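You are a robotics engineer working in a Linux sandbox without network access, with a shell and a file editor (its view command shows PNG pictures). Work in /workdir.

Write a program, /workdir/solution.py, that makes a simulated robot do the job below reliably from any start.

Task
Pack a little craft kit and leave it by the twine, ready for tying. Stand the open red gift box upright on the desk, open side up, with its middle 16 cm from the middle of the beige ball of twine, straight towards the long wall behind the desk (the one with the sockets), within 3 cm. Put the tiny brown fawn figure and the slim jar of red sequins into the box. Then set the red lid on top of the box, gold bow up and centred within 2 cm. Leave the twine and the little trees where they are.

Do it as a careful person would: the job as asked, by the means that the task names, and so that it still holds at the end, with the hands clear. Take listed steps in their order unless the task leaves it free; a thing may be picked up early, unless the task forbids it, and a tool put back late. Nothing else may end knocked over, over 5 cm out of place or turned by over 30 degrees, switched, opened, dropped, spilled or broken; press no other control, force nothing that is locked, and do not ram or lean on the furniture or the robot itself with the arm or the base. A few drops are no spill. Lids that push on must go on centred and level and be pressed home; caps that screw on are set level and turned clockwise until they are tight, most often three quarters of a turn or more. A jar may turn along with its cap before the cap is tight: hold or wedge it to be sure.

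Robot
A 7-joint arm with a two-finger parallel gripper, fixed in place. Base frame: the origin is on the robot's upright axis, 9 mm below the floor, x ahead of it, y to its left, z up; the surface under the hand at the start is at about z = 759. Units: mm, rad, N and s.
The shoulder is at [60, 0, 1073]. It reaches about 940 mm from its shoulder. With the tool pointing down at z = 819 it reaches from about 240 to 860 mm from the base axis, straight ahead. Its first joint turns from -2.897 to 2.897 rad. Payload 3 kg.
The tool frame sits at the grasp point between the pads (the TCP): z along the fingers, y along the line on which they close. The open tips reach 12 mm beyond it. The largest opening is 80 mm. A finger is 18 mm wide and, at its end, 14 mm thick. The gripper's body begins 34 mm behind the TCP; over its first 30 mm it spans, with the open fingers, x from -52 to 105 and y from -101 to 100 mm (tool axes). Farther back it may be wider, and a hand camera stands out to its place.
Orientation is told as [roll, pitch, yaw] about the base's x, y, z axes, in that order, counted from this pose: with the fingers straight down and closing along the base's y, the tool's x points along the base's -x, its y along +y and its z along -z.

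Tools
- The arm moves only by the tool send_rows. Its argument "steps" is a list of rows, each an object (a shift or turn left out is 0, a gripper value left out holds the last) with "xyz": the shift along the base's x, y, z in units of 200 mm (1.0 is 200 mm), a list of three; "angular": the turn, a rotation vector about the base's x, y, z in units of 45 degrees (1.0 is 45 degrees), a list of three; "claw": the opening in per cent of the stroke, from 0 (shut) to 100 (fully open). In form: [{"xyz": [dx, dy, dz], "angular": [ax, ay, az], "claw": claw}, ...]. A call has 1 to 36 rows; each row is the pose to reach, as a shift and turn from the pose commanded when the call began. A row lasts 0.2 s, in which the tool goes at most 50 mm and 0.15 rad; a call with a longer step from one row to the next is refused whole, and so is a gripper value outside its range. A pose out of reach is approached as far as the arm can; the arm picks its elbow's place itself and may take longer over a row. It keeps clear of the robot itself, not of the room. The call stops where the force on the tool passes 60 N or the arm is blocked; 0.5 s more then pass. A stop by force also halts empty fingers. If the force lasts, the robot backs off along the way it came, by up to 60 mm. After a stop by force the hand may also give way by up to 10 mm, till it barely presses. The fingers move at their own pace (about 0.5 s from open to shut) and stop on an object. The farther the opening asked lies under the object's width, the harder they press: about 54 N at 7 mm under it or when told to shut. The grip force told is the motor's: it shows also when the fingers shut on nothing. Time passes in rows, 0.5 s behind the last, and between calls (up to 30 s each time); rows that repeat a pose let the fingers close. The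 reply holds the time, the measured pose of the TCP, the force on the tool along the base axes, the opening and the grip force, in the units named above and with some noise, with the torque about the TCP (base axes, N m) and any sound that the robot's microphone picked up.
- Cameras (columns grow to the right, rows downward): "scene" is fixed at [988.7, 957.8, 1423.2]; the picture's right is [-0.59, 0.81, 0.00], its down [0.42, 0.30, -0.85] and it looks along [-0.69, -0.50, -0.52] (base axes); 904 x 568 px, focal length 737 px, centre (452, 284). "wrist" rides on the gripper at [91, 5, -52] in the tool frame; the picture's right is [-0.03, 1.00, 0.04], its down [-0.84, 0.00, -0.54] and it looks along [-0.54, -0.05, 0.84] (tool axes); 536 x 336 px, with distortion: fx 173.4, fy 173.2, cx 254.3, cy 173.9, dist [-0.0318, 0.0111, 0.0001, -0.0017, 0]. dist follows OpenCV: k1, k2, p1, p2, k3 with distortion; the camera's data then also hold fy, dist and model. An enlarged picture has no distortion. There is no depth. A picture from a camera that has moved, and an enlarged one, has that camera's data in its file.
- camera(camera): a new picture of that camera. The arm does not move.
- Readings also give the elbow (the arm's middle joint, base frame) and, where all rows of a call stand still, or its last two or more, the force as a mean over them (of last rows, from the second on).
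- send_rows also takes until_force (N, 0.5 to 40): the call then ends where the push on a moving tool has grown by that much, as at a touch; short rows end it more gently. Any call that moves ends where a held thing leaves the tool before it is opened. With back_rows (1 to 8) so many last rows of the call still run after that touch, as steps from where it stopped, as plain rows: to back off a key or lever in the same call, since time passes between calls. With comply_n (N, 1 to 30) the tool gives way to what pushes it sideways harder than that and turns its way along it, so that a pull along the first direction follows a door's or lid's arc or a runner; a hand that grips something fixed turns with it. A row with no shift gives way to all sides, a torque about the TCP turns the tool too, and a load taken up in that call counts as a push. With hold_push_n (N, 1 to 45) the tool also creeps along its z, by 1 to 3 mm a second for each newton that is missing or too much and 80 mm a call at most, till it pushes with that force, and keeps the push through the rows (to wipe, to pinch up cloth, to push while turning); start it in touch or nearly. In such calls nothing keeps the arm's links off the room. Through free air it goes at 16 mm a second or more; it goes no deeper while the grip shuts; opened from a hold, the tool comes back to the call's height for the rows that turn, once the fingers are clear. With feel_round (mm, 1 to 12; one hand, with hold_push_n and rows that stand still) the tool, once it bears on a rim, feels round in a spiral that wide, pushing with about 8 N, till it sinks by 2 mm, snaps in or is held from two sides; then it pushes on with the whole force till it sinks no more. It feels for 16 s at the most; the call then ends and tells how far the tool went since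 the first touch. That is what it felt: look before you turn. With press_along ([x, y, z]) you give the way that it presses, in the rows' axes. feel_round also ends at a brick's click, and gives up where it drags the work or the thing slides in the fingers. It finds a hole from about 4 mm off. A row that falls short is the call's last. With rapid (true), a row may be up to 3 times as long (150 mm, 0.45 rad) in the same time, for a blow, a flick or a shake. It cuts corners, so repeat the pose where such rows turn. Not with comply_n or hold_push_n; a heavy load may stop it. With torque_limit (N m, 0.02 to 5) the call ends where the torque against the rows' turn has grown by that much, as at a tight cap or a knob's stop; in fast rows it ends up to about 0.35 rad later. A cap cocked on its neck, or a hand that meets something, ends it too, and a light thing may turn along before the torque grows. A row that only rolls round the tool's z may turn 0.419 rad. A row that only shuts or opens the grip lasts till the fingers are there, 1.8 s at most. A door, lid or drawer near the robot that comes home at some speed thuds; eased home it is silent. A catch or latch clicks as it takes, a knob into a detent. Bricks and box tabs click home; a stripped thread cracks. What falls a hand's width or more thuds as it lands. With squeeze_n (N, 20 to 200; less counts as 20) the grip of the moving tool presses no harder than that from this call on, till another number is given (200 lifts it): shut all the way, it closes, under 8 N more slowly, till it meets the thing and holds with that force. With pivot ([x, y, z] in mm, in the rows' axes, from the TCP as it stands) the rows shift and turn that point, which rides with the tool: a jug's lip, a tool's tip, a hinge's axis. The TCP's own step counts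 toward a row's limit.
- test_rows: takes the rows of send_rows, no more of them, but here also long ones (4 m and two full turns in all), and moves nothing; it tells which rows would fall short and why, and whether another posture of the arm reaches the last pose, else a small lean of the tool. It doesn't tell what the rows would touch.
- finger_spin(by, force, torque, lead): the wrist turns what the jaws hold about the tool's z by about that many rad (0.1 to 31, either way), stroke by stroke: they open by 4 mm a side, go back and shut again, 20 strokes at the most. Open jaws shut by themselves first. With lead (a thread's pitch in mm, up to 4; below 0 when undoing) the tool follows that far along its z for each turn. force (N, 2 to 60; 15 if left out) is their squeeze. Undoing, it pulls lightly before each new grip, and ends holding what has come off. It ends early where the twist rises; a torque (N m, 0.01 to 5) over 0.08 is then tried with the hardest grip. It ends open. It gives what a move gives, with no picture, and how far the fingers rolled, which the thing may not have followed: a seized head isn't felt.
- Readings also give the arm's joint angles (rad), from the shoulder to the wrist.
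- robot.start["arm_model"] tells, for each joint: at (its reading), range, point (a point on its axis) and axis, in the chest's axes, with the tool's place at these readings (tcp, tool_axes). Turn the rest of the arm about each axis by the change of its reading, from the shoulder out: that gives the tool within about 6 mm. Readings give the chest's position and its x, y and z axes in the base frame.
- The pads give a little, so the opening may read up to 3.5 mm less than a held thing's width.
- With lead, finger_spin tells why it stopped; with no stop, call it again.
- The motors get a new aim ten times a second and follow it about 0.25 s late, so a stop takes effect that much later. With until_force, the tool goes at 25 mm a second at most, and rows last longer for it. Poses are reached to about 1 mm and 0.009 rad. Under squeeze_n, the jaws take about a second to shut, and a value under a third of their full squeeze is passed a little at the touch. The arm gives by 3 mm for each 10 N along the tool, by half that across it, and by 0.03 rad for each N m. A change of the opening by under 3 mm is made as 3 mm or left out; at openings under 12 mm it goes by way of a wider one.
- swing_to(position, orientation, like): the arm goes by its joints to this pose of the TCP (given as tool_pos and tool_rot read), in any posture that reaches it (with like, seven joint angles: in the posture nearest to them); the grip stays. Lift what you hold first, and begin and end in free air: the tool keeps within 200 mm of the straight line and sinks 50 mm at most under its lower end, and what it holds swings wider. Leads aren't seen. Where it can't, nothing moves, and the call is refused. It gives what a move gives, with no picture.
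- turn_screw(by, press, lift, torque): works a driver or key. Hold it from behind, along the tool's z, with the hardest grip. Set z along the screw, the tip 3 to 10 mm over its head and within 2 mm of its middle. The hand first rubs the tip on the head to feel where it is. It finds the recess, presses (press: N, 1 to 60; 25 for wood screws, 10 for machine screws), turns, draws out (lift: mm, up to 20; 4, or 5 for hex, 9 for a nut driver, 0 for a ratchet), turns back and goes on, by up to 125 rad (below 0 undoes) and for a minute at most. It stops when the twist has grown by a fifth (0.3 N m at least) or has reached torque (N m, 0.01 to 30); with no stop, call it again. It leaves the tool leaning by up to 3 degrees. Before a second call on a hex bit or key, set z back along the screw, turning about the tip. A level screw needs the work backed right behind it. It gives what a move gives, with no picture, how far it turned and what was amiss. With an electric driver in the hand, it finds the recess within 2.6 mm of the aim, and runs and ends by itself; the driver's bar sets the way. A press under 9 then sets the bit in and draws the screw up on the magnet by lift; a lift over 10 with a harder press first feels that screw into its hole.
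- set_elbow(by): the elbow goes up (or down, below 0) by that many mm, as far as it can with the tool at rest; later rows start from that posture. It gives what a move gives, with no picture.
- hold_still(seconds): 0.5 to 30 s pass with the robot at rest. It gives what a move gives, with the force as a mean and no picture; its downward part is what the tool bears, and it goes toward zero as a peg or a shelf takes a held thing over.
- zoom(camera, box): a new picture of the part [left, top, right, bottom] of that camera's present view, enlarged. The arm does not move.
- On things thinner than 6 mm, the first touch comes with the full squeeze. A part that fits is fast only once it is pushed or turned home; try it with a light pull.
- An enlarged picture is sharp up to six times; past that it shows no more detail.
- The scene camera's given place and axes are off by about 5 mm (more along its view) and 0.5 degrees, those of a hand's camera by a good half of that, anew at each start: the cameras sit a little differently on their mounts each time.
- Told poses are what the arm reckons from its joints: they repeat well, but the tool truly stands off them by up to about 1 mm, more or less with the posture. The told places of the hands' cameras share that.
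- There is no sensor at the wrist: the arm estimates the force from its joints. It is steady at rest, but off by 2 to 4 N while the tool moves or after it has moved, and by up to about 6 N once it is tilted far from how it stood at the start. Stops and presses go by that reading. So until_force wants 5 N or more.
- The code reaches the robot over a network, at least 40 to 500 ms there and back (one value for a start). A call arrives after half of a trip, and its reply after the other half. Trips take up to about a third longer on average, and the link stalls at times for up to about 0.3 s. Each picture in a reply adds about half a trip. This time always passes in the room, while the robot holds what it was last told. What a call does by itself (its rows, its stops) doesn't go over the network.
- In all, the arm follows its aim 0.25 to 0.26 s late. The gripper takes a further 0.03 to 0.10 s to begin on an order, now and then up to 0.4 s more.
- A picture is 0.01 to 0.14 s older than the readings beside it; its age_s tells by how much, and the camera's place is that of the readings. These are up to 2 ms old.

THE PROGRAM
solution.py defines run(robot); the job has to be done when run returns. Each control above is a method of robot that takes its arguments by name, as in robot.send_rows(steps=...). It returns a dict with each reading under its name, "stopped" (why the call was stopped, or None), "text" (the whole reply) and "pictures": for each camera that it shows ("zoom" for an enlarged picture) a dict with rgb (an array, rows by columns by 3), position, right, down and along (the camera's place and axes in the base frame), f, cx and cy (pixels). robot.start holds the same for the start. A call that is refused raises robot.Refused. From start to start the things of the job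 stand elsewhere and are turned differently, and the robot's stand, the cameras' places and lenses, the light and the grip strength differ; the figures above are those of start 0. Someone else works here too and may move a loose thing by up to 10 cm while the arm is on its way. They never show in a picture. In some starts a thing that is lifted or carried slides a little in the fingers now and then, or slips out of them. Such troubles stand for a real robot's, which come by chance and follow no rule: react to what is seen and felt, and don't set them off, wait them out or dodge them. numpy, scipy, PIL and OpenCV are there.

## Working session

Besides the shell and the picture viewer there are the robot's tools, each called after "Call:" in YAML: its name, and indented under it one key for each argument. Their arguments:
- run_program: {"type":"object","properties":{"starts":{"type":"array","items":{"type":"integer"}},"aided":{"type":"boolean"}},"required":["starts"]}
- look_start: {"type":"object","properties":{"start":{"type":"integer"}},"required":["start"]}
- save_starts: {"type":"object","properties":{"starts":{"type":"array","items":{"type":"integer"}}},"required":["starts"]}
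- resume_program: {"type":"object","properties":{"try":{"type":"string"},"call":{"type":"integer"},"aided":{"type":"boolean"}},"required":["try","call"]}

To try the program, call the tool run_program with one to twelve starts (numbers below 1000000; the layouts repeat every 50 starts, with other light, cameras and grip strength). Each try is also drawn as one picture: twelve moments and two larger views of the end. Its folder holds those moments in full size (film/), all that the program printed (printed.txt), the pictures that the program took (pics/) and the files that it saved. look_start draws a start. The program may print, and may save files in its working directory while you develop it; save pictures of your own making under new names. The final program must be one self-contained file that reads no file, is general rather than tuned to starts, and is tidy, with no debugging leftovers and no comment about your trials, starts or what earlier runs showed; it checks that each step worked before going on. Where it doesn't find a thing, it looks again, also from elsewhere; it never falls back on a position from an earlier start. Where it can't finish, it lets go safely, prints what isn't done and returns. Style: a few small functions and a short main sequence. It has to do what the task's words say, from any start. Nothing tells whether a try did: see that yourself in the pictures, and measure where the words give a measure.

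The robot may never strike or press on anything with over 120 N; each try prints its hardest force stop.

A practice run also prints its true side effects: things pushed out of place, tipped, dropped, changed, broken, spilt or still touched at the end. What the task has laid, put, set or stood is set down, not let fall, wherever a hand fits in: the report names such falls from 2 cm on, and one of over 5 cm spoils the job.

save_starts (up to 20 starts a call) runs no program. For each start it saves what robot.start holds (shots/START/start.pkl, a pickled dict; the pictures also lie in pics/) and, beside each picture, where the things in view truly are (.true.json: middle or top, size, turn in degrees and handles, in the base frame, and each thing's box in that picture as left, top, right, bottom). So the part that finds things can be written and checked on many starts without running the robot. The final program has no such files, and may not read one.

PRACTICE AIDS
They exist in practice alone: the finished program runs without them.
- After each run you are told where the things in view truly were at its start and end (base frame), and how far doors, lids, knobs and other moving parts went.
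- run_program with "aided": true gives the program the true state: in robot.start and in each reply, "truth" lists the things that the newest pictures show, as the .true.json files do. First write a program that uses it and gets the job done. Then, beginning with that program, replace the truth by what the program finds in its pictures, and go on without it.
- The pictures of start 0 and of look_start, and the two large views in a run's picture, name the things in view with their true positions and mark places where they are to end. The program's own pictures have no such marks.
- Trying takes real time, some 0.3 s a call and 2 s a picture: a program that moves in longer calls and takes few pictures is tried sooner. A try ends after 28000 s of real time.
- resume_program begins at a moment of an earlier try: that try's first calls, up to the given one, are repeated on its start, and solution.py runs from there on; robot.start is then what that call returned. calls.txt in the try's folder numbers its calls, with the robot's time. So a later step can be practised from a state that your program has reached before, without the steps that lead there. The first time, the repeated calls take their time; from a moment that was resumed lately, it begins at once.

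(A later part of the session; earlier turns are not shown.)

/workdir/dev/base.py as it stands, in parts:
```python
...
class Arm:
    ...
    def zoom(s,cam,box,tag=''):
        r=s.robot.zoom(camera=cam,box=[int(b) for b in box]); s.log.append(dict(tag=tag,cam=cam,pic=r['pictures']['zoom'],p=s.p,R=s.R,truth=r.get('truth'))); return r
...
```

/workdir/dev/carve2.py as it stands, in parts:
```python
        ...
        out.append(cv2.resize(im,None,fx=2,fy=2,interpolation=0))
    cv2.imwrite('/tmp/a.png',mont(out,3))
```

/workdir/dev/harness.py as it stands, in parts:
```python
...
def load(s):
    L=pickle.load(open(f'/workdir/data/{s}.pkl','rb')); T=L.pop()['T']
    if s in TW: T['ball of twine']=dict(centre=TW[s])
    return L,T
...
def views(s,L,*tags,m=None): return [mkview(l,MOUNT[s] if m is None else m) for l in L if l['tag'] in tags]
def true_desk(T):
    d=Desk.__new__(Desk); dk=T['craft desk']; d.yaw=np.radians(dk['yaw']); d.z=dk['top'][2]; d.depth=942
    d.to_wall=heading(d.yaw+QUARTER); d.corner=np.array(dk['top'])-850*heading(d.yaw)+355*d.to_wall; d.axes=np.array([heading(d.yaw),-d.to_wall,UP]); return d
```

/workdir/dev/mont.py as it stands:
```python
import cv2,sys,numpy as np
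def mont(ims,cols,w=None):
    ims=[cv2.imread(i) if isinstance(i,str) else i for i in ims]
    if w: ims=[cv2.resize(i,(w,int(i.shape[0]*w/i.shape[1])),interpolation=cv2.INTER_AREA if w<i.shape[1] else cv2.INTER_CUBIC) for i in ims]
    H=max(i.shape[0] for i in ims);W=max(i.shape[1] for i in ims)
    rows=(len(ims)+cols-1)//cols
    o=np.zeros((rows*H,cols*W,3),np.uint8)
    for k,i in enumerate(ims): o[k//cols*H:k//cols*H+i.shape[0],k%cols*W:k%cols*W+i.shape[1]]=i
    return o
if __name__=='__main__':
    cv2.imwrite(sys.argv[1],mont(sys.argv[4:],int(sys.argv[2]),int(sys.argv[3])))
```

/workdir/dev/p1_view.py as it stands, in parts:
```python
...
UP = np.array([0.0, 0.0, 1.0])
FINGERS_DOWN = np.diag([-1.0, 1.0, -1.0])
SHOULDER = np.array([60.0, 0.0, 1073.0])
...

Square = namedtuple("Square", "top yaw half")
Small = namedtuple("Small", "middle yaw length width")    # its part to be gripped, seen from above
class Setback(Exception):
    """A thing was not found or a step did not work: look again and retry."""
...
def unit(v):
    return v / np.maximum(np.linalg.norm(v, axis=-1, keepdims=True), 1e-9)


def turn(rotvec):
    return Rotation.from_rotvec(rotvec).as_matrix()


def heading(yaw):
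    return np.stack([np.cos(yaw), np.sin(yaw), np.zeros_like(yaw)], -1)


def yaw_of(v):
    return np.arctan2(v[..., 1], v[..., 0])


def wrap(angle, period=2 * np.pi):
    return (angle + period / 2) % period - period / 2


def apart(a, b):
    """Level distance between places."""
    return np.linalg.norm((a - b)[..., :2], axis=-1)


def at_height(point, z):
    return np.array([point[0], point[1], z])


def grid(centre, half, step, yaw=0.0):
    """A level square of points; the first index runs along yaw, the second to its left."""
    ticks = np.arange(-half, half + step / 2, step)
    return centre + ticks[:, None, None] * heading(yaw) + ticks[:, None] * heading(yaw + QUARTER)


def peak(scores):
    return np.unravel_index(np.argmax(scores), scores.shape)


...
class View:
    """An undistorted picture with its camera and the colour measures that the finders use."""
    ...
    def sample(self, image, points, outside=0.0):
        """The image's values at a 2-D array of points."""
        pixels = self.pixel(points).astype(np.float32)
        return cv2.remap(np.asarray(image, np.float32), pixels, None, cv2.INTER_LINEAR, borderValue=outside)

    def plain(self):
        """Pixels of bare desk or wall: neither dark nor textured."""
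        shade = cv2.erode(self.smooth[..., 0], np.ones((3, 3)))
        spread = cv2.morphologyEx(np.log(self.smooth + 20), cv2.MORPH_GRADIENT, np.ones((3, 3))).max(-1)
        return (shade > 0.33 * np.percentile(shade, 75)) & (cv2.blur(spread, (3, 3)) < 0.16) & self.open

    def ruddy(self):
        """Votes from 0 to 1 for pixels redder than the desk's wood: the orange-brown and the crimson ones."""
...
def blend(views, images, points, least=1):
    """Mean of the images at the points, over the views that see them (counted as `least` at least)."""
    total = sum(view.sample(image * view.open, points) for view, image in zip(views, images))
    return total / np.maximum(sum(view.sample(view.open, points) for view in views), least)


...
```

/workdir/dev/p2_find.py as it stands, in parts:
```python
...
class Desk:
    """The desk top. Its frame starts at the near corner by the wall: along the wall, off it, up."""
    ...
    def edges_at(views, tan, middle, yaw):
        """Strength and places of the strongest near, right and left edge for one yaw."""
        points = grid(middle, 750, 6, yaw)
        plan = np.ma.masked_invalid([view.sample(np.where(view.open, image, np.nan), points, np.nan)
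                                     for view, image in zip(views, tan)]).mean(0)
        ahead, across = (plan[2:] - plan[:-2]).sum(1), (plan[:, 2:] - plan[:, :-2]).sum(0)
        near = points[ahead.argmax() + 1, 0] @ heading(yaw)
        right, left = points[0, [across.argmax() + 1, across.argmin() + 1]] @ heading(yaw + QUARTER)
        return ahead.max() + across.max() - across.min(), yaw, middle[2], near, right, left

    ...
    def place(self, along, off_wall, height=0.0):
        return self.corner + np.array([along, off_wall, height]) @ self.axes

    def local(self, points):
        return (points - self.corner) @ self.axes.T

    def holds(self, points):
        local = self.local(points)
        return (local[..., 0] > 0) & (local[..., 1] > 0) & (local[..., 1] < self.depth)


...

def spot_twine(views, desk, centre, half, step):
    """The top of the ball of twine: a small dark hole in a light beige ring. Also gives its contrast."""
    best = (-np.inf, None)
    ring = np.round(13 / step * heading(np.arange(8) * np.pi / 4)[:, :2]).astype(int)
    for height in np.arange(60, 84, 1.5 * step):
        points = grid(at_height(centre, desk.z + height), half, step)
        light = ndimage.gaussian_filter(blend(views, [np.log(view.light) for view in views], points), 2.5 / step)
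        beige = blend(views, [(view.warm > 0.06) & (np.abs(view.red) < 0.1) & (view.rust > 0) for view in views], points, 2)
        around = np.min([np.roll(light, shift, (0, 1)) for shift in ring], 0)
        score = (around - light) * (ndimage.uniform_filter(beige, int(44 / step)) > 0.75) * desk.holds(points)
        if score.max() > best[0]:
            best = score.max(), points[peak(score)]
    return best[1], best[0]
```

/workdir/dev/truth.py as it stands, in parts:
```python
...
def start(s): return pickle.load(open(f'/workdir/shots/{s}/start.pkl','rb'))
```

```bash
cd /workdir/dev; python3 - <<'E'
s=open('p2_find.py').read()
i=s.index('def spot_twine')
s=s[:i]+'''def spot_twine(views, desk, centre, half, step):
    """The top of the ball of twine: a small dark hole with a light ring round it in every view."""
    ring = np.round(13 / step * heading(np.arange(12) * np.pi / 6)[:, :2]).astype(int)
    lights = [np.where(view.open, np.log(view.light), np.nan) for view in views]
    levels = np.array([grid(at_height(centre, desk.z + height), half, step) for height in np.arange(60, 84, 1.5 * step)])
    scores = []
    for points in levels:
        plans = [cv2.GaussianBlur(view.sample(light, points, np.nan), (0, 0), 2 / step) for view, light in zip(views, lights)]
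        holes = np.array([np.min([np.roll(plan, shift, (0, 1)) for shift in ring], 0) - plan for plan in plans])
        mean = np.nansum(np.tanh(3 * holes), 0) / np.maximum(np.isfinite(holes).sum(0), min(len(views), 3))
        scores.append(mean * desk.holds(points))
    spot_twine.dbg = np.max(scores), np.max(np.array(scores) * (apart(levels, levels[peak(np.array(scores))]) > 20))
    if np.max(scores) < 0.45:
        raise Setback("the twine was not found")
    return levels[peak(np.array(scores))]
'''
open('p2_find.py','w').write(s)
E
cat > p3_small.py <<'E'


def best_bar(plan, weight, points, length, width):
    """The round-ended bar that stands out most in a plan: its contrast and the bar."""
    step = apart(points[0, 0], points[0, 1])
    offsets = grid(np.zeros(3), step * np.ceil((length / 2 + 8) / step), step)
    found = []
    for yaw in np.arange(0, np.pi, 0.1 if length > width else 4):
        beyond = np.maximum(np.abs(offsets @ heading(yaw)) - (length - width) / 2, 0)
        outside = np.hypot(beyond, offsets @ heading(yaw + QUARTER)) - width / 2
        bar, ring = np.clip(0.5 - outside / step, 0, 1), np.clip(3.5 - np.abs(outside - 4), 0, 1)
        score = cv2.filter2D(plan, -1, bar / bar.sum() - ring / ring.sum()) * weight
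        found.append((score.max(), Small(points[peak(score)], yaw, length, width)))
    return strongest(found)


def strongest(found):
    return max(found, key=lambda pair: pair[0])


def spot_fawn(views, desk, floor):
    """The fawn's body over a grid on the desk, standing or lying: a short tawny bar with bare wood round it."""
    tawny = [view.ruddy()[0] for view in views]
    bare = blend(views, [view.plain() & (view.red < 0.08) for view in views], floor) > 0.2
    room = ndimage.uniform_filter(bare * 1.0, int(40 / apart(floor[0, 0], floor[0, 1])))
    weight = np.clip(3 * room - 0.3, 0, 1) * desk.holds(floor)
    return strongest(best_bar(blend(views, tawny, floor + height * UP, min(len(views), 2)), weight, floor + height * UP, 21, 6)
                     for height in (15, 4))


def spot_jar(views, desk, floor):
    """The jar's cap: a grey disc over a column of crimson."""
    crimson = [view.ruddy()[1] for view in views]
    step = apart(floor[0, 0], floor[0, 1])
    column = np.min([ndimage.gaussian_filter(blend(views, crimson, floor + height * UP), 6 / step) for height in (12, 40)], 0)
    grey = blend(views, [np.clip(1.5 - np.abs(view.warm) / 0.07, 0, 1) for view in views], floor + 75 * UP)
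    return best_bar(grey, np.clip(column / 0.3, 0, 1), floor + 75 * UP, 29, 29)
E
cat > t2.py <<'E'
from harness import *
for s in map(int,sys.argv[1:]):
    L,T=load(s); d=true_desk(T); o=f'{s}'; t=time.time()
    W=views(s,L,'corner','tile')
    for n,tag,f,half in(('fawn figurine','fawn',spot_fawn,35),('sequin jar','jar',spot_jar,40)):
        V=views(s,L,tag); c=np.array(T[n]['centre']); a=np.radians(T[n]['yaw'])
        V=sorted(V,key=lambda v:apart(v.eye,c))[:3]
        q,e=f(W,d,grid(d.place(240,240),250,2)); o+=f" | {q:.2f} {apart(e.middle,c):.0f}"
        if not V: continue
        q,e=f(V,d,grid(at_height(c,d.z)+[3,-2,0],half,.7)); dv=e.middle-c
        o+=f" ; {q:.2f} d {dv@heading(a):.1f} {dv@heading(a+QUARTER):.1f} z {e.middle[2]-d.z:.0f} yaw {np.degrees(wrap(e.yaw-a,np.pi)):.0f}"
    try:
        p=spot_twine(views(s,L,'survey'),d,d.place(300,d.depth/2),480,2.5); c=np.array(T['ball of twine']['centre']) if 'ball of twine' in T else p
        o+=f" | tw {np.round(spot_twine.dbg,2)} {apart(p,c):.0f}"
        V=views(s,L,'twine')
        if V: p=spot_twine(V,d,p,40,1); o+=f" {np.round(spot_twine.dbg,2)} {apart(p,c):.0f}"
    except Setback: o+=f' no twine {spot_twine.dbg}'
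    print(o,f'{time.time()-t:.0f}s',flush=True)
E
export OMP_NUM_THREADS=1; python3 t2.py `seq 0 9` > /tmp/o1 & python3 t2.py `seq 10 19` > /tmp/o2; wait; cat /tmp/o1 /tmp/o2
```

```text
0 | 0.56 455 ; 0.68 d 1.2 0.7 z 15 yaw 3 | 0.68 2 ; 0.69 d -0.0 -1.1 z 75 yaw -49 | tw [0.85 0.17] 2 [0.99 0.5 ] 1 2s
1 | 0.50 263 ; 0.68 d 3.2 0.5 z 15 yaw 5 | 0.71 4 ; 0.74 d -1.9 0.6 z 75 yaw -18 | tw [0.95 0.19] 2 [0.98 0.3 ] 2 1s
2 | 0.58 3 ; 0.78 d 4.0 1.6 z 15 yaw -1 | 0.72 2 ; 0.67 d 1.0 -1.2 z 75 yaw 10 | tw [0.73 0.38] 2 1s
3 | 0.51 0 ; 0.70 d -0.7 -1.2 z 15 yaw 6 | 0.60 3 ; 0.64 d -0.8 -0.5 z 75 yaw -14 | tw [0.92 0.2 ] 6 [0.98 0.38] 3 1s
4 | 0.64 2 ; 0.72 d 1.4 0.1 z 15 yaw 4 | 0.72 1 ; 0.70 d 0.1 -0.0 z 75 yaw -30 | tw [0.97 0.49] 2 [0.99 0.71] 1 1s
5 | 0.53 359 ; 0.39 d -7.9 2.3 z 4 yaw -1 | 0.73 1 ; 0.75 d 0.3 -0.7 z 75 yaw 14 | tw [0.71 0.25] 2 [0.98 0.52] 2 1s
6 | 0.47 2 ; 0.75 d 3.9 0.8 z 15 yaw 4 | 0.59 2 ; 0.62 d -2.1 0.5 z 75 yaw -33 | tw [0.92 0.38] 1 1s
7 | 0.50 2 ; 0.69 d 1.3 0.1 z 15 yaw 5 | 0.70 0 ; 0.77 d 0.1 -0.1 z 75 yaw -59 | tw [0.86 0.29] 2 [0.98 0.42] 1 1s
8 | 0.47 2 ; 0.69 d 2.0 -0.8 z 15 yaw 5 | 0.73 3 ; 0.70 d -0.1 -2.1 z 75 yaw -49 | tw [0.84 0.24] 0 [0.97 0.62] 1 1s
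9 | 0.55 3 ; 0.73 d 0.9 2.4 z 15 yaw 3 | 0.70 3 ; 0.67 d 1.0 -1.3 z 75 yaw 8 | tw [0.9  0.23] 2 [0.97 0.25] 2 1s
10 | 0.52 2 ; 0.64 d 2.7 -0.5 z 15 yaw 1 | 0.74 0 ; 0.75 d 0.1 -0.0 z 75 yaw -18 | tw [0.96 0.26] 3 [0.98 0.39] 2 1s
11 | 0.59 2 ; 0.38 d 0.5 1.4 z 15 yaw 4 | 0.75 1 ; 0.75 d -0.9 1.2 z 75 yaw -24 | tw [0.9  0.27] 1 [0.99 0.3 ] 0 1s
12 | 0.45 3 ; 0.69 d 3.1 -0.2 z 15 yaw 4 | 0.69 1 ; 0.75 d 1.5 -0.7 z 75 yaw -1 | tw [0.85 0.18] 1 [0.97 0.42] 2 1s
13 | 0.44 70 ; 0.44 d 4.5 3.1 z 15 yaw 9 | 0.70 0 ; 0.68 d 0.4 0.5 z 75 yaw -31 | tw [0.84 0.19] 4 [0.97 0.53] 1 1s
14 | 0.53 3 ; 0.69 d 2.0 -1.6 z 15 yaw 3 | 0.68 1 ; 0.70 d 1.1 -0.0 z 75 yaw -42 | tw [0.86 0.35] 1 [0.98 0.41] 0 1s
15 | 0.52 440 ; 0.59 d 0.3 0.6 z 15 yaw 11 | 0.59 1 ; 0.61 d -1.3 0.7 z 75 yaw -56 | tw [0.57 0.22] 3 [0.98 0.42] 1 1s
16 | 0.55 3 ; 0.67 d 3.8 0.0 z 15 yaw 1 | 0.59 2 ; 0.62 d -0.7 1.3 z 75 yaw 5 | tw [0.85 0.2 ] 2 [0.97 0.44] 3 1s
17 | 0.51 1 ; 0.53 d 1.5 -0.0 z 15 yaw 3 | 0.66 1 ; 0.66 d 0.1 -0.7 z 75 yaw 3 | tw [0.85 0.34] 2 [0.98 0.23] 2 1s
18 | 0.66 1 ; 0.79 d 0.3 1.0 z 15 yaw 1 | 0.71 0 ; 0.67 d 0.4 0.6 z 75 yaw -24 | tw [0.95 0.32] 2 [0.98 0.24] 1 1s
19 | 0.43 2 ; 0.30 d -6.5 -1.8 z 4 yaw -0 | 0.72 1 ; 0.74 d -0.3 0.5 z 75 yaw -55 | tw [0.74 0.37] 0 1s
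```

```bash
cd /workdir/dev; cat > v.py <<'E'
from harness import *
ims=[]
for s in (0,1,5,13,15):
    L,T=load(s); d=true_desk(T)
    V=views(s,L,'corner','tile')
    P=grid(d.place(240,240),250,2)
    q,e=spot_fawn(V,d,P); print(d.local(e.middle))
    P=grid(e.middle,80,.6)
    pl=blend(V,[v.ruddy()[0] for v in V],P,2)
    rgb=np.stack([blend(V,[v.smooth[...,k] for v in V],P) for k in (2,1,0)],-1)
    im=np.repeat((pl*255)[...,None],3,-1).astype(np.uint8)
    ims+=[rgb.astype(np.uint8),im]
cv2.imwrite('/tmp/a.png',mont(ims,6))
E
python3 v.py
```

```text
[177.49 508.42   4.  ]
[314.77 116.92   4.  ]
[237.01 488.18   4.  ]
[344.67 156.63  15.  ]
[200.73 464.21   4.  ]
```

View /tmp/a.png

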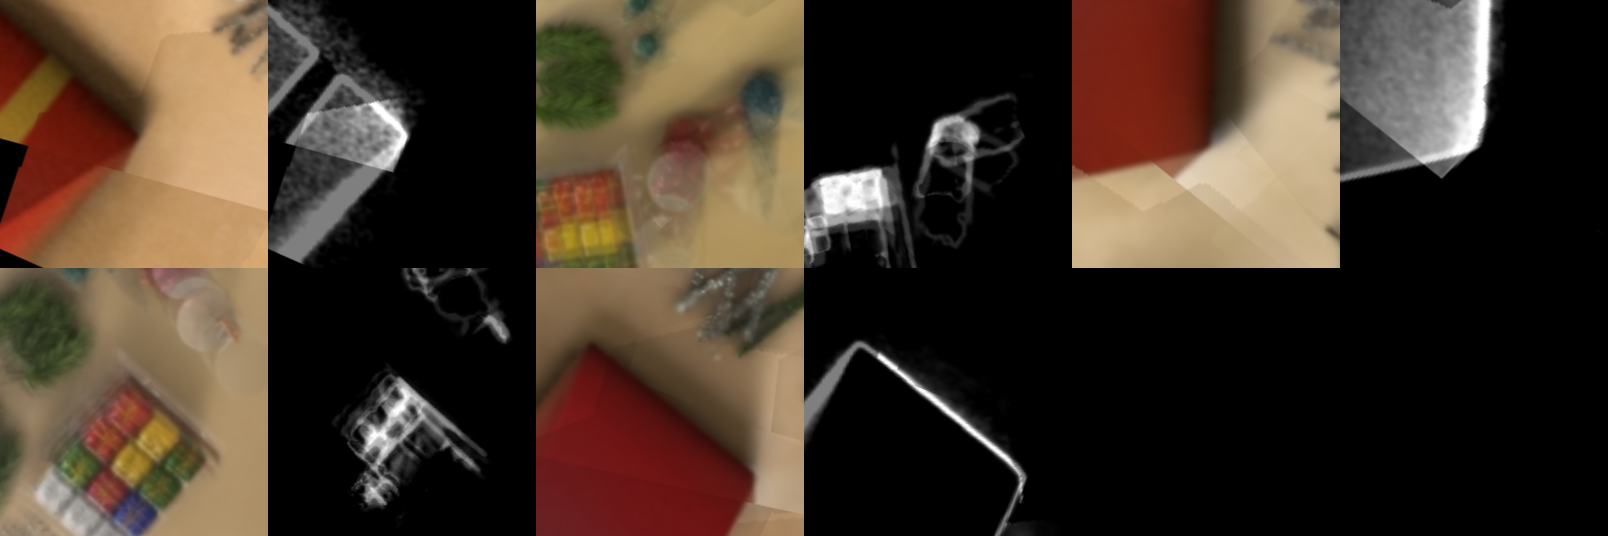

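```bash
cd /workdir/dev; python3 - <<'E'
s=open('p3_small.py').read()
i=s.index('def spot_fawn'); j=s.index('def spot_jar')
s=s[:i]+'''def spot_fawn(views, desk, floor):
    """The fawn's body, standing or lying: a short tawny bar with little red round it."""
    tawny, crimson = zip(*(view.ruddy() for view in views))
    red = blend(views, np.maximum(tawny, crimson), floor + 10 * UP)
    crowd = ndimage.uniform_filter(red, int(45 / apart(floor[0, 0], floor[0, 1])))
    weight = np.clip((0.3 - crowd) / 0.16, 0, 1) * desk.holds(floor)
    return strongest(best_bar(blend(views, tawny, points, min(len(views), 2)), weight, points, 21, 6)
                     for points in (floor + 15 * UP, floor + 4 * UP))


'''+s[j:]
open('p3_small.py','w').write(s)
E
cat > p4_plan.py <<'E'


# ---------------------------------------------------------------- planning a grasp

def hand_axes(yaw, lean=(0.0, 0.0, 0.0)):
    """The tool's axes with the fingers down, turned by yaw and leant along a level vector by its length."""
    return turn(np.cross(lean, UP)) @ turn(np.multiply.outer(yaw, UP)) @ FINGERS_DOWN


def hand_blocks(opening):
    """The hand as blocks in the tool frame, each with its 2 x 2 x 2 corners."""
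    def block(front, back, ys):
        return np.array([[[(x, y, z) for y in ys] for x, z in edge] for edge in (front, back)], float)

    def slab(half, z, back_half, back_z, ys):
        return block([(-half, z), (half, z)], [(-back_half, back_z), (back_half, back_z)], ys)

    finger = [(9, 12, 9, -6, (0, 15)), (9, -6, 10, -14, (6, 20)), (10, -14, 10.5, -34, (8, 26))]
    fingers = [slab(*size, side * (opening / 2 + np.array(ys))) for *size, ys in finger for side in (1, -1)]
    body = [slab(18, -34, 19, -39, (-96, 96)), slab(19, -39, 27, -105, (-102, 102))]
    bracket = block([(-53, -45), (-30, -45)], [(-53, -82), (-30, -82)], (-16, 16))
    stalk = block([(28, -90), (82, -68)], [(32, -100), (86, -78)], (-5, 5))
    camera = block([(77, -63), (97, -50)], [(90, -83), (110, -70)], (-12, 12))
    return fingers + body + [bracket, stalk, camera, slab(40, -110, 40, -148, (-90, -20))]


def hand_balls(opening):
    """The hand's surface as rows of x, y, z and radius."""
    balls = [[0, 0, z, 45] for z in range(-130, -240, -25)]
    for corners in hand_blocks(opening):
        lengths = [np.linalg.norm(np.diff(corners, axis=axis), axis=-1).max() for axis in range(3)]
        points = ndimage.zoom(corners, [*(np.ceil(np.divide(lengths, 11)) + 1) / 2, 1], order=1, mode="nearest")
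        points[1:-1, 1:-1, 1:-1] = np.nan
        balls += [[*point, 0] for point in points[np.isfinite(points[..., 0])]]
    return np.array(balls, np.float32)


def wrist_of(place, axes):
    """The wrist joint's place and axis for tool poses."""
    along = axes[..., 2]
    flange = place - 207 * along
    axis = unit(np.cross(along, SHOULDER - flange))
    return flange + 88 * np.cross(axis, along), axis


def overreach(place, axes):
    return np.linalg.norm(wrist_of(place, axes)[0] - SHOULDER, axis=-1) - 717


def carve_heights(views, desk, floor):
    """How high things stand on a grid of the desk: up to where a view sees past them onto a bare surface."""
    plain = [view.plain().astype(np.float32) for view in views]
    heights, overhang = np.zeros(floor.shape[:2]), np.ones(floor.shape[:2], bool)
    for height in np.arange(CELL, 140, CELL):
        filled = sum(view.sample(image, floor + height * UP) for view, image in zip(views, plain)) < 0.5
        heights[filled & ((height < 30) | (heights > height - 1.5 * CELL))] = height
        overhang &= filled | (height < 100)
    heights[ndimage.binary_opening(overhang, iterations=8)] = np.inf
    return np.where(desk.holds(floor), heights, 0)


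class Room:
    """Distances to the wall and to what stands on a grid of the desk."""

    def __init__(self, desk, floor, heights):
        self.desk, self.origin = desk, floor[0, 0]
        solid = np.arange(0, 160, CELL) < heights[..., None]
        self.field = CELL * (ndimage.distance_transform_edt(~solid) - ndimage.distance_transform_edt(solid))

    def distance(self, points):
        cells = np.rint((points - self.origin) / CELL).astype(int)
        nearest = cells.clip(0, np.array(self.field.shape) - 1)
        things = self.field[tuple(np.moveaxis(nearest, -1, 0))] + CELL * np.abs(cells - nearest)[..., :2].max(-1)
        return np.minimum(things, (self.desk.corner - points) @ self.desk.to_wall + WALL_GAP)

    def clearance(self, place, axes, balls):
        """The least gap round the hand and wrist for each pose. The finger tips may come near the desk."""
        points = place[:, None] + balls[:, :3] @ axes.transpose(0, 2, 1)
        over_desk = (points[..., 2] - self.desk.z) * np.where(balls[:, 2] > -10, 8, 1)
        hand = np.minimum(self.distance(points), over_desk) - balls[:, 3]
        wrist, axis = wrist_of(place, axes)
        hub = np.min([self.distance(wrist + along * axis) for along in (-10, 40, 85)], 0) - 55
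        return np.minimum(hand.min(1), hub)


def plan_grasp(room, thing, opening, depths, roll_cost):
    """Searches for the pose in reach that grips the thing squarely with the most room round the hand.

    depths bounds how far beyond the grasp point the thing's middle may lie on the pads.
    """
    balls = hand_balls(opening)
    low = np.array([-np.inf, -0.95, -0.95, -4, depths[0], (thing.width - thing.length) / 2])
    high = np.array([np.inf, 0.95, 0.95, 4, depths[1], (thing.length - thing.width) / 2])

    def poses(choices):
        yaw, lean_x, lean_y, aside, depth, along = choices.T
        axes = hand_axes(yaw, np.c_[lean_x, lean_y, 0 * yaw])
        held = thing.middle + np.outer(along, heading(thing.yaw))
        return held - np.einsum("nij,nj->ni", axes, np.c_[aside, 0 * yaw, depth]), axes

    def merit(choices):
        place, axes = poses(choices)
        gap = room.clearance(place, axes, balls)
        middle = np.einsum("ni,nij->nj", thing.middle - place, axes)
        askew = (axes[..., 1] @ heading(thing.yaw)) ** 2 * (thing.length - thing.width)
        return (np.minimum(gap, 5) + 0.4 * np.minimum(gap, 14) - 3 * np.maximum(overreach(place, axes), 0)
                - 0.25 * askew - roll_cost * axes[:, 2, 1] ** 2 - 5 * (1 + axes[:, 2, 2])
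                - 0.06 * (middle[:, 0] ** 2 + (middle[:, 2] - np.mean(depths)) ** 2) - 0.3 * middle[:, 1] ** 2)

    random = np.random.default_rng(0)
    spread = np.array([3, 0.4, 0.4, 2, 3, 3])
    choices = (random.normal(size=(4000, 6)) * spread + [0, 0, 0, 0, np.mean(depths), 0]).clip(low, high)
    best = choices[np.argsort(-merit(choices))[:24]]
    for scale in np.geomspace(1, 0.08, 14):
        steps = random.normal(size=(24, 30, 6)) * scale * [0.25, 0.15, 0.15, 3, 3, 3]
        choices = np.concatenate([best[:, None], (best[:, None] + steps).clip(low, high)], 1)
        best = choices[np.arange(24), merit(choices.reshape(-1, 6)).reshape(24, -1).argmax(1)]
    place, axes = poses(best[[merit(best).argmax()]])
    plan_grasp.dbg = room.clearance(place, axes, balls)[0], overreach(place, axes)[0], (thing.middle - place[0]) @ axes[0], merit(best).max()
    return place[0], axes[0]
E
sed -i 's/^Square = namedtuple/CELL, WALL_GAP = 2.5, 7.0\n\nSquare = namedtuple/' p1_view.py
cat > t3.py <<'E'
from harness import *
ims=[]
for s in map(int,sys.argv[1:]):
    L,T=load(s); d=true_desk(T); o=f'{s}'; t=time.time()
    W=views(s,L,'corner','tile','survey')
    q,e=spot_fawn(views(s,L,'corner','tile'),d,grid(d.place(240,240),250,2)); o+=f" {q:.2f} {apart(e.middle,np.array(T['fawn figurine']['centre'])):.0f}"
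    jc=np.array(T['sequin jar']['centre'])
    for n,h,LW,op,dep,rc in(('fawn figurine',15,(21,6),30,(1,9),12),('sequin jar',70,(29,29),46,(-2,6),150)):
        c=np.array(T[n]['centre']); th=Small(at_height(c,d.z+h),np.radians(T[n]['yaw']),*LW)
        F=grid(at_height(c,d.z),200,CELL); H=carve_heights(W,d,F); H[(apart(F,c)<17)|(apart(F,jc)<22)]=0
        if h==15: ims.append(cv2.resize(cv2.applyColorMap((H*2).clip(0,255).astype(np.uint8),cv2.COLORMAP_TURBO),None,fx=2,fy=2,interpolation=0))
        p,R=plan_grasp(Room(d,F,H),th,op,dep,rc); g=plan_grasp.dbg
        o+=f" | gap {g[0]:.1f} over {g[1]:.1f} mid {g[2].round()} lean {np.degrees(np.arccos(-R[2,2])):.0f} roll {R[2,1]:.2f} along {abs(R[:,1]@heading(th.yaw)):.2f}"
    print(o,f'{time.time()-t:.0f}s',flush=True)
cv2.imwrite(f'/tmp/h{sys.argv[1]}.png',mont(ims,5))
E
export OMP_NUM_THREADS=1; python3 t3.py `seq 0 9` > /tmp/o1 & python3 t3.py `seq 10 19` > /tmp/o2; wait; cat /tmp/o1 /tmp/o2; python3 mont.py /tmp/a.png 1 1610 /tmp/h0.png /tmp/h10.png
```

```text
0 0.45 1 | gap 5.6 over -28.5 mid [-0.  0.  7.] lean 19 roll -0.27 along 0.65 | gap 14.6 over -0.7 mid [0. 0. 2.] lean 29 roll -0.00 along 0.70 8s
1 0.45 5 | gap 10.3 over -256.8 mid [ 1. -0.  6.] lean 32 roll -0.01 along 0.01 | gap 14.0 over -20.7 mid [ 0. -0.  2.] lean 6 roll 0.00 along 0.55 7s
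2 0.58 3 | gap 2.5 over -121.1 mid [6. 1. 5.] lean 18 roll -0.19 along 0.36 | gap 13.5 over -53.6 mid [ 1. -0.  3.] lean 32 roll 0.11 along 0.99 7s
3 0.51 0 | gap 14.6 over -201.2 mid [0. 0. 5.] lean 11 roll 0.02 along 0.13 | gap 14.0 over -1.3 mid [-0. -0.  2.] lean 13 roll 0.00 along 0.87 6s
4 0.64 2 | gap 13.5 over -96.0 mid [ 1. -0.  7.] lean 18 roll -0.23 along 0.96 | gap 14.4 over -31.0 mid [-0.  0.  3.] lean 16 roll 0.01 along 1.00 7s
5 0.51 2 | gap 14.4 over -226.8 mid [-2.  0.  5.] lean 10 roll -0.03 along 0.81 | gap 14.8 over -0.2 mid [ 0. -0.  2.] lean 12 roll -0.00 along 0.97 7s
6 0.47 2 | gap 7.0 over -7.2 mid [-0. -0.  6.] lean 17 roll 0.21 along 0.00 | gap 14.1 over -51.9 mid [ 0. -0.  2.] lean 29 roll -0.02 along 0.97 7s
7 0.50 2 | gap 5.6 over -24.0 mid [-1. -0.  6.] lean 22 roll -0.07 along 0.91 | gap 14.1 over -29.6 mid [-0.  0.  2.] lean 15 roll -0.00 along 0.79 7s
8 0.47 2 | gap -5.0 over 0.2 mid [-2. -3. 11.] lean 42 roll 0.14 along 0.57 | gap 13.5 over -2.8 mid [-1. -0.  2.] lean 25 roll -0.02 along 0.81 7s
9 0.55 3 | gap 10.0 over -106.3 mid [-1.  0.  7.] lean 18 roll 0.04 along 0.46 | gap 14.4 over -85.2 mid [-0. -0.  2.] lean 8 roll -0.00 along 0.93 7s
10 0.52 2 | gap 12.7 over -151.1 mid [ 0. -0.  5.] lean 13 roll -0.13 along 0.19 | gap 14.5 over -69.6 mid [-0.  0.  2.] lean 20 roll 0.00 along 0.82 7s
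11 0.59 2 | gap 14.1 over -287.1 mid [-1.  0.  5.] lean 3 roll 0.05 along 0.43 | gap 14.4 over -57.1 mid [ 0. -0.  2.] lean 13 roll 0.00 along 0.88 7s
12 0.45 3 | gap 7.1 over -102.0 mid [ 1. -0.  6.] lean 14 roll -0.01 along 0.38 | gap 14.3 over -60.0 mid [ 0. -0.  2.] lean 14 roll 0.00 along 0.89 7s
13 0.38 6 | gap -4.3 over 0.2 mid [ 4.  2. 11.] lean 49 roll -0.07 along 0.62 | gap 14.6 over -29.3 mid [0. 0. 2.] lean 35 roll 0.01 along 0.96 7s
14 0.53 3 | gap 2.5 over -0.3 mid [-1. -1.  8.] lean 38 roll 0.01 along 0.99 | gap 12.7 over -9.0 mid [1. 0. 2.] lean 17 roll 0.03 along 0.69 7s
15 0.23 1 | gap -7.5 over 3.6 mid [ 3.  2. 10.] lean 52 roll -0.17 along 0.83 | gap 14.0 over -0.2 mid [-0.  0.  2.] lean 30 roll -0.00 along 0.71 7s
16 0.55 3 | gap 20.8 over -145.0 mid [ 0. -0.  5.] lean 0 roll 0.00 along 0.01 | gap 12.5 over -21.3 mid [-1.  0.  4.] lean 19 roll -0.04 along 0.77 7s
17 0.51 1 | gap 11.2 over -25.4 mid [2. 0. 8.] lean 33 roll -0.11 along 0.12 | gap 13.3 over -35.0 mid [-0. -0.  2.] lean 11 roll -0.00 along 0.97 7s
18 0.66 1 | gap 5.0 over -36.7 mid [1. 0. 8.] lean 23 roll -0.28 along 0.64 | gap 14.4 over -0.9 mid [ 0. -0.  2.] lean 21 roll 0.00 along 0.69 7s
19 0.43 2 | gap 19.0 over -354.8 mid [-0.  0.  5.] lean 0 roll -0.00 along 0.00 | gap 12.5 over -76.8 mid [ 1. -0.  3.] lean 23 roll 0.03 along 0.78 7s
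```

View /tmp/a.png

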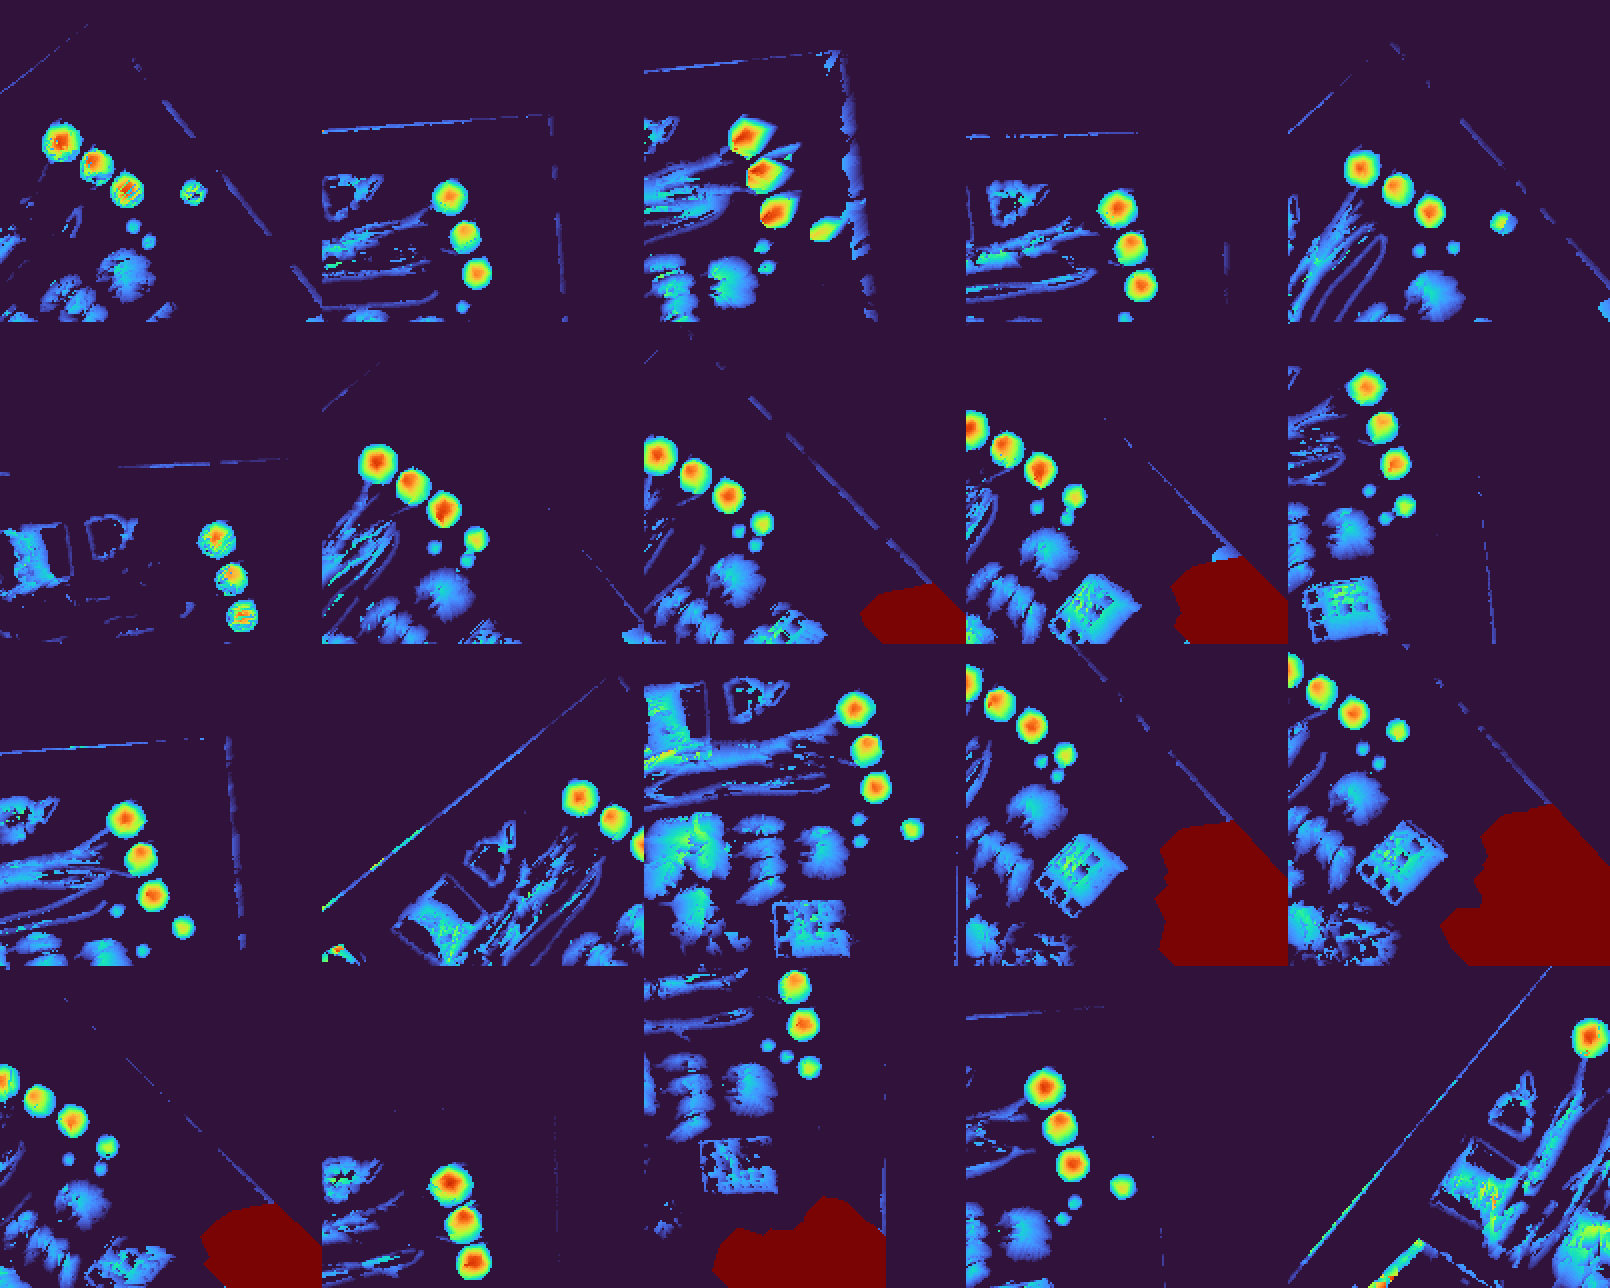

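```bash
cd /workdir/dev; cat > t1.py <<'E'
from harness import *
for s in map(int,sys.argv[1:]):
    L,T=load(s);t0=time.time();V=views(s,L,'survey',m=np.zeros(6));td=true_desk(T)
    C=lambda n:np.array(T[n]['centre']);dk=T['craft desk']
    sc=View(pickle.load(open(f'../shots/{s}/start.pkl','rb'))['pictures']['scene'])
    rays=sc.ray(np.argwhere(sc.red>0.25)[:,::-1]); red=np.median(sc.eye+rays*(800-sc.eye[2])/rays[:,2:],0)
    o=f"{s} az {yaw_of(red-SHOULDER)-td.yaw:.2f}"
    for W in (V[:3],views(s,L,'survey','corner')):
      try:
        d=Desk(W,at_height(red,755))
        o+=f" | yaw {np.degrees(d.yaw)-dk['yaw']:.1f} c {td.local(d.place(200,0)).round()} D {d.depth:.0f} {d.dbg[0]}"
      except Setback as e: o+=f' | {e}'
    for n,tag,ft,h,hf in(('gift box','box',fit_box,97,63.5),('box lid','lid',fit_lid,29.5,69.5)):
        b=ft(views(s,L,tag),Square(at_height(C(n),td.z+h)+[3,3,3],np.radians(T[n]['yaw']),hf)); o+=f" {np.round(b.top-at_height(C(n),dk['top'][2]+h),1)} h{b.half:.1f}"
    print(o,flush=True)
E
export OMP_NUM_THREADS=1; python3 t1.py `seq 0 9` > /tmp/o1 & python3 t1.py `seq 10 19` > /tmp/o2; wait; cat /tmp/o1 /tmp/o2
```

```text
0 az -0.11 | the desk's edges were not found | the desk's edges were not found [-0.8 -1.6  1.8] h63.8 [-1.1 -1.4  3.4] h69.1
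1 az -0.15 | the desk's edges were not found | the desk's edges were not found [-1.  -0.3 -1. ] h63.8 [-0.4 -0.4  0.1] h69.4
2 az -0.14 | yaw 0.6 c [196.  -1.  -7.] D 950 [0.19 0.11 0.1 ] | yaw 0.5 c [197.   5.  -1.] D 941 [0.21 0.14 0.19] [ 0.4 -0.2 -1.3] h64.0 [-1.2  0.3  1.4] h68.6
3 az -0.19 | the desk's edges were not found | the desk's edges were not found [0.5 0.4 0.3] h64.2 [-0.3  1.   3.6] h69.2
4 az -0.26 | the desk's edges were not found | the desk's edges were not found [-0.7 -0.6  0.5] h64.0 [-0.2  0.5  0.7] h69.6
5 az 0.03 | the desk's edges were not found | yaw -0.1 c [200.  -2.   0.] D 942 [0.23 0.17 0.23] [-0.3 -0.6  0.5] h64.1 [ 0.6  0.6 -0.6] h69.9
6 az -0.05 | yaw -0.3 c [198.  -3.   7.] D 937 [0.2  0.11 0.16] | yaw -0.3 c [201.  -6.  -4.] D 943 [0.26 0.16 0.28] [ 0.9 -0.6 -2.6] h64.1 [ 0.5 -1.  -2.5] h69.9
7 az -0.29 | the desk's edges were not found | the desk's edges were not found [-1.1 -0.1 -0.4] h64.1 [-1.5 -0.1 -0.1] h69.4
8 az -0.00 | yaw -0.6 c [201.  -0.   4.] D 937 [0.16 0.12 0.1 ] | yaw -0.4 c [202.  -4.   0.] D 942 [0.21 0.14 0.21] [-0.4  0.1 -0. ] h64.1 [ 0.7 -0.5 -0.1] h70.2
9 az -0.45 | the desk's edges were not found | the desk's edges were not found [-0.8 -0.9 -0.9] h63.9 [-0.8 -1.1  0.9] h69.3
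10 az -0.29 | the desk's edges were not found | the desk's edges were not found [-0.7 -0.5  1. ] h64.1 [ 0.2 -0.4  1.3] h69.8
11 az -0.23 | yaw 0.3 c [197.   0.   0.] D 938 [0.23 0.13 0.12] | yaw 0.3 c [198.   1.  -1.] D 942 [0.24 0.16 0.23] [-0.4 -0.4 -0.5] h63.9 [-0.1  0.7 -1.8] h70.0
12 az -0.40 | the desk's edges were not found | the desk's edges were not found [-1.1  0.4  0.2] h64.1 [-1.3  0.7  1.7] h69.1Traceback (most recent call last):
  File "/workdir/dev/t1.py", line 14, in <module>
    b=ft(views(s,L,tag),Square(at_height(C(n),td.z+h)+[3,3,3],np.radians(T[n]['yaw']),hf)); o+=f" {np.round(b.top-at_height(C(n),dk['top'][2]+h),1)} h{b.half:.1f}"
  File "/workdir/dev/p2_find.py", line 106, in fit_box
    return fit_square(views, [-view.rust.clip(0, 0.3) for view in views], square_outline, guess, 0.04, "open box")
  File "/workdir/dev/p2_find.py", line 96, in fit_square
    raise Setback(f"the {name} was not found")
harness.Setback: the open box was not found
```

```bash
cd /workdir/dev; sed -i 's/points = grid(middle, 750, 6, yaw)/points = grid(middle, 1020, 6, yaw)/' p2_find.py
sed -i 's/^        b=ft(views(s,L,tag),Square\(.*\)$/        try: b=ft(views(s,L,tag),Square\1; o+=f" {fit_square.dbg.min():.2f}"\n        except Setback: o+=f" FAIL {fit_square.dbg}"/' t1.py
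export OMP_NUM_THREADS=1; python3 t1.py `seq 0 9` > /tmp/o1 & python3 t1.py `seq 10 19` > /tmp/o2; wait; cat /tmp/o1 /tmp/o2
cat > v.py <<'E'
from harness import *
ims=[]
for s in (13,3,0):
    L,T=load(s)
    for v in views(s,L,'box'):
        ims+=[v.rgb[...,::-1],np.repeat((v.rust.clip(0,.5)*510).astype(np.uint8)[...,None],3,-1)]
cv2.imwrite('/tmp/a.png',mont(ims,4,400))
E
python3 v.py
```

```text
0 az -0.11 | the desk's edges were not found | yaw 0.2 c [198.   3.   0.] D 944 [0.18 0.12 0.18] [-0.8 -1.6  1.8] h63.8 0.10 [-1.1 -1.4  3.4] h69.1 0.21
1 az -0.15 | yaw 0.3 c [200.   3.  -4.] D 940 [0.21 0.08 0.14] | yaw 0.2 c [197.   2.  -2.] D 942 [0.24 0.1  0.24] [-1.  -0.3 -1. ] h63.8 0.11 [-0.4 -0.4  0.1] h69.4 0.16
2 az -0.14 | the desk's edges were not found | yaw 0.5 c [197.   5.  -1.] D 941 [0.21 0.14 0.19] [ 0.4 -0.2 -1.3] h64.0 0.12 [-1.2  0.3  1.4] h68.6 0.17
3 az -0.19 | yaw 0.4 c [198.  -2. -12.] D 952 [0.21 0.13 0.09] | yaw 0.3 c [197.   5.   1.] D 941 [0.21 0.14 0.2 ] [0.5 0.4 0.3] h64.2 0.12 [-0.3  1.   3.6] h69.2 0.20
4 az -0.26 | the desk's edges were not found | the desk's edges were not found [-0.7 -0.6  0.5] h64.0 0.11 [-0.2  0.5  0.7] h69.6 0.16
5 az 0.03 | the desk's edges were not found | yaw -0.1 c [200.  -2.   0.] D 942 [0.23 0.17 0.23] [-0.3 -0.6  0.5] h64.1 0.08 [ 0.6  0.6 -0.6] h69.9 0.13
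6 az -0.05 | yaw -0.3 c [198.  -3.   7.] D 937 [0.2  0.11 0.16] | the desk's edges were not found [ 0.9 -0.6 -2.6] h64.1 0.10 [ 0.5 -1.  -2.5] h69.9 0.22
7 az -0.29 | yaw 0.4 c [202.  -6.  -7.] D 953 [0.24 0.13 0.17] | yaw 0.4 c [197.   3.  -1.] D 943 [0.29 0.17 0.29] [-1.1 -0.1 -0.4] h64.1 0.10 [-1.5 -0.1 -0.1] h69.4 0.17
8 az -0.00 | the desk's edges were not found | yaw -0.5 c [202.  -4.   0.] D 942 [0.21 0.13 0.21] [-0.4  0.1 -0. ] h64.1 0.10 [ 0.7 -0.5 -0.1] h70.2 0.18
9 az -0.45 | the desk's edges were not found | yaw -0.6 c [204.  -5.  -1.] D 942 [0.23 0.1  0.21] [-0.8 -0.9 -0.9] h63.9 0.13 [-0.8 -1.1  0.9] h69.3 0.19
10 az -0.29 | yaw 0.3 c [199.  16.   6.] D 933 [0.24 0.15 0.18] | yaw 0.5 c [197.   5.   1.] D 942 [0.27 0.17 0.28] [-0.7 -0.5  1. ] h64.1 0.12 [ 0.2 -0.4  1.3] h69.8 0.19
11 az -0.23 | yaw 0.3 c [197.   0.   0.] D 938 [0.23 0.13 0.12] | yaw 0.3 c [198.   1.  -1.] D 942 [0.24 0.16 0.23] [-0.4 -0.4 -0.5] h63.9 0.11 [-0.1  0.7 -1.8] h70.0 0.18
12 az -0.40 | yaw -0.4 c [205.  -3.  -0.] D 945 [0.19 0.12 0.19] | yaw -0.3 c [201.  -5.  -1.] D 945 [0.22 0.14 0.26] [-1.1  0.4  0.2] h64.1 0.09 [-1.3  0.7  1.7] h69.1 0.16
13 az -0.20 | yaw 0.4 c [204. 416.   7.] D 528 [0.13 0.06 0.03] | the desk's edges were not found FAIL [0.11 0.05 0.24 0.07] [ 0.4 -0.9 -0.3] h69.9 0.17
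14 az -0.18 | yaw 0.3 c [198.  -3.  -7.] D 951 [0.28 0.07 0.15] | yaw 0.3 c [199.   2.  -1.] D 943 [0.3  0.09 0.29] [-0.5 -0.6  0.4] h63.9 0.10 [ 0.4 -1.   1.6] h69.5 0.13
15 az -0.09 | the desk's edges were not found | the desk's edges were not found [ 1.6 -0.3 -3.5] h63.9 0.12 [ 0.9 -0.7 -3.2] h69.1 0.18
16 az -0.20 | yaw 0.7 c [192.   7.   5.] D 937 [0.28 0.18 0.16] | yaw 0.5 c [196.   2.  -3.] D 945 [0.27 0.19 0.31] FAIL [0.09 0.   0.08 0.25] [ 0.9 -0.8 -1.9] h69.9 0.17
17 az -0.27 | yaw -0.4 c [202.  -3.   0.] D 939 [0.22 0.16 0.17] | yaw -0.4 c [202.  -4.  -2.] D 942 [0.25 0.19 0.26] [ 0.5 -0.2 -2.6] h64.4 0.11 [-0.5  0.9  0.7] h69.2 0.19
18 az -0.14 | yaw -0.5 c [198. 404.   5.] D 530 [0.07 0.11 0.05] | yaw -0.3 c [202.  -5.  -3.] D 943 [0.19 0.12 0.23] [ 0.6 -0.7 -1.3] h63.9 0.10 [-0.  -0.7 -1.2] h69.6 0.19
19 az -0.17 | yaw 0.2 c [199.   3.  -7.] D 949 [0.22 0.08 0.14] | yaw 0.3 c [197.   1.  -1.] D 945 [0.25 0.13 0.23] [ 0.  -0.4 -0.3] h64.1 0.12 [-0.4 -1.1 -1.1] h70.2 0.15
```

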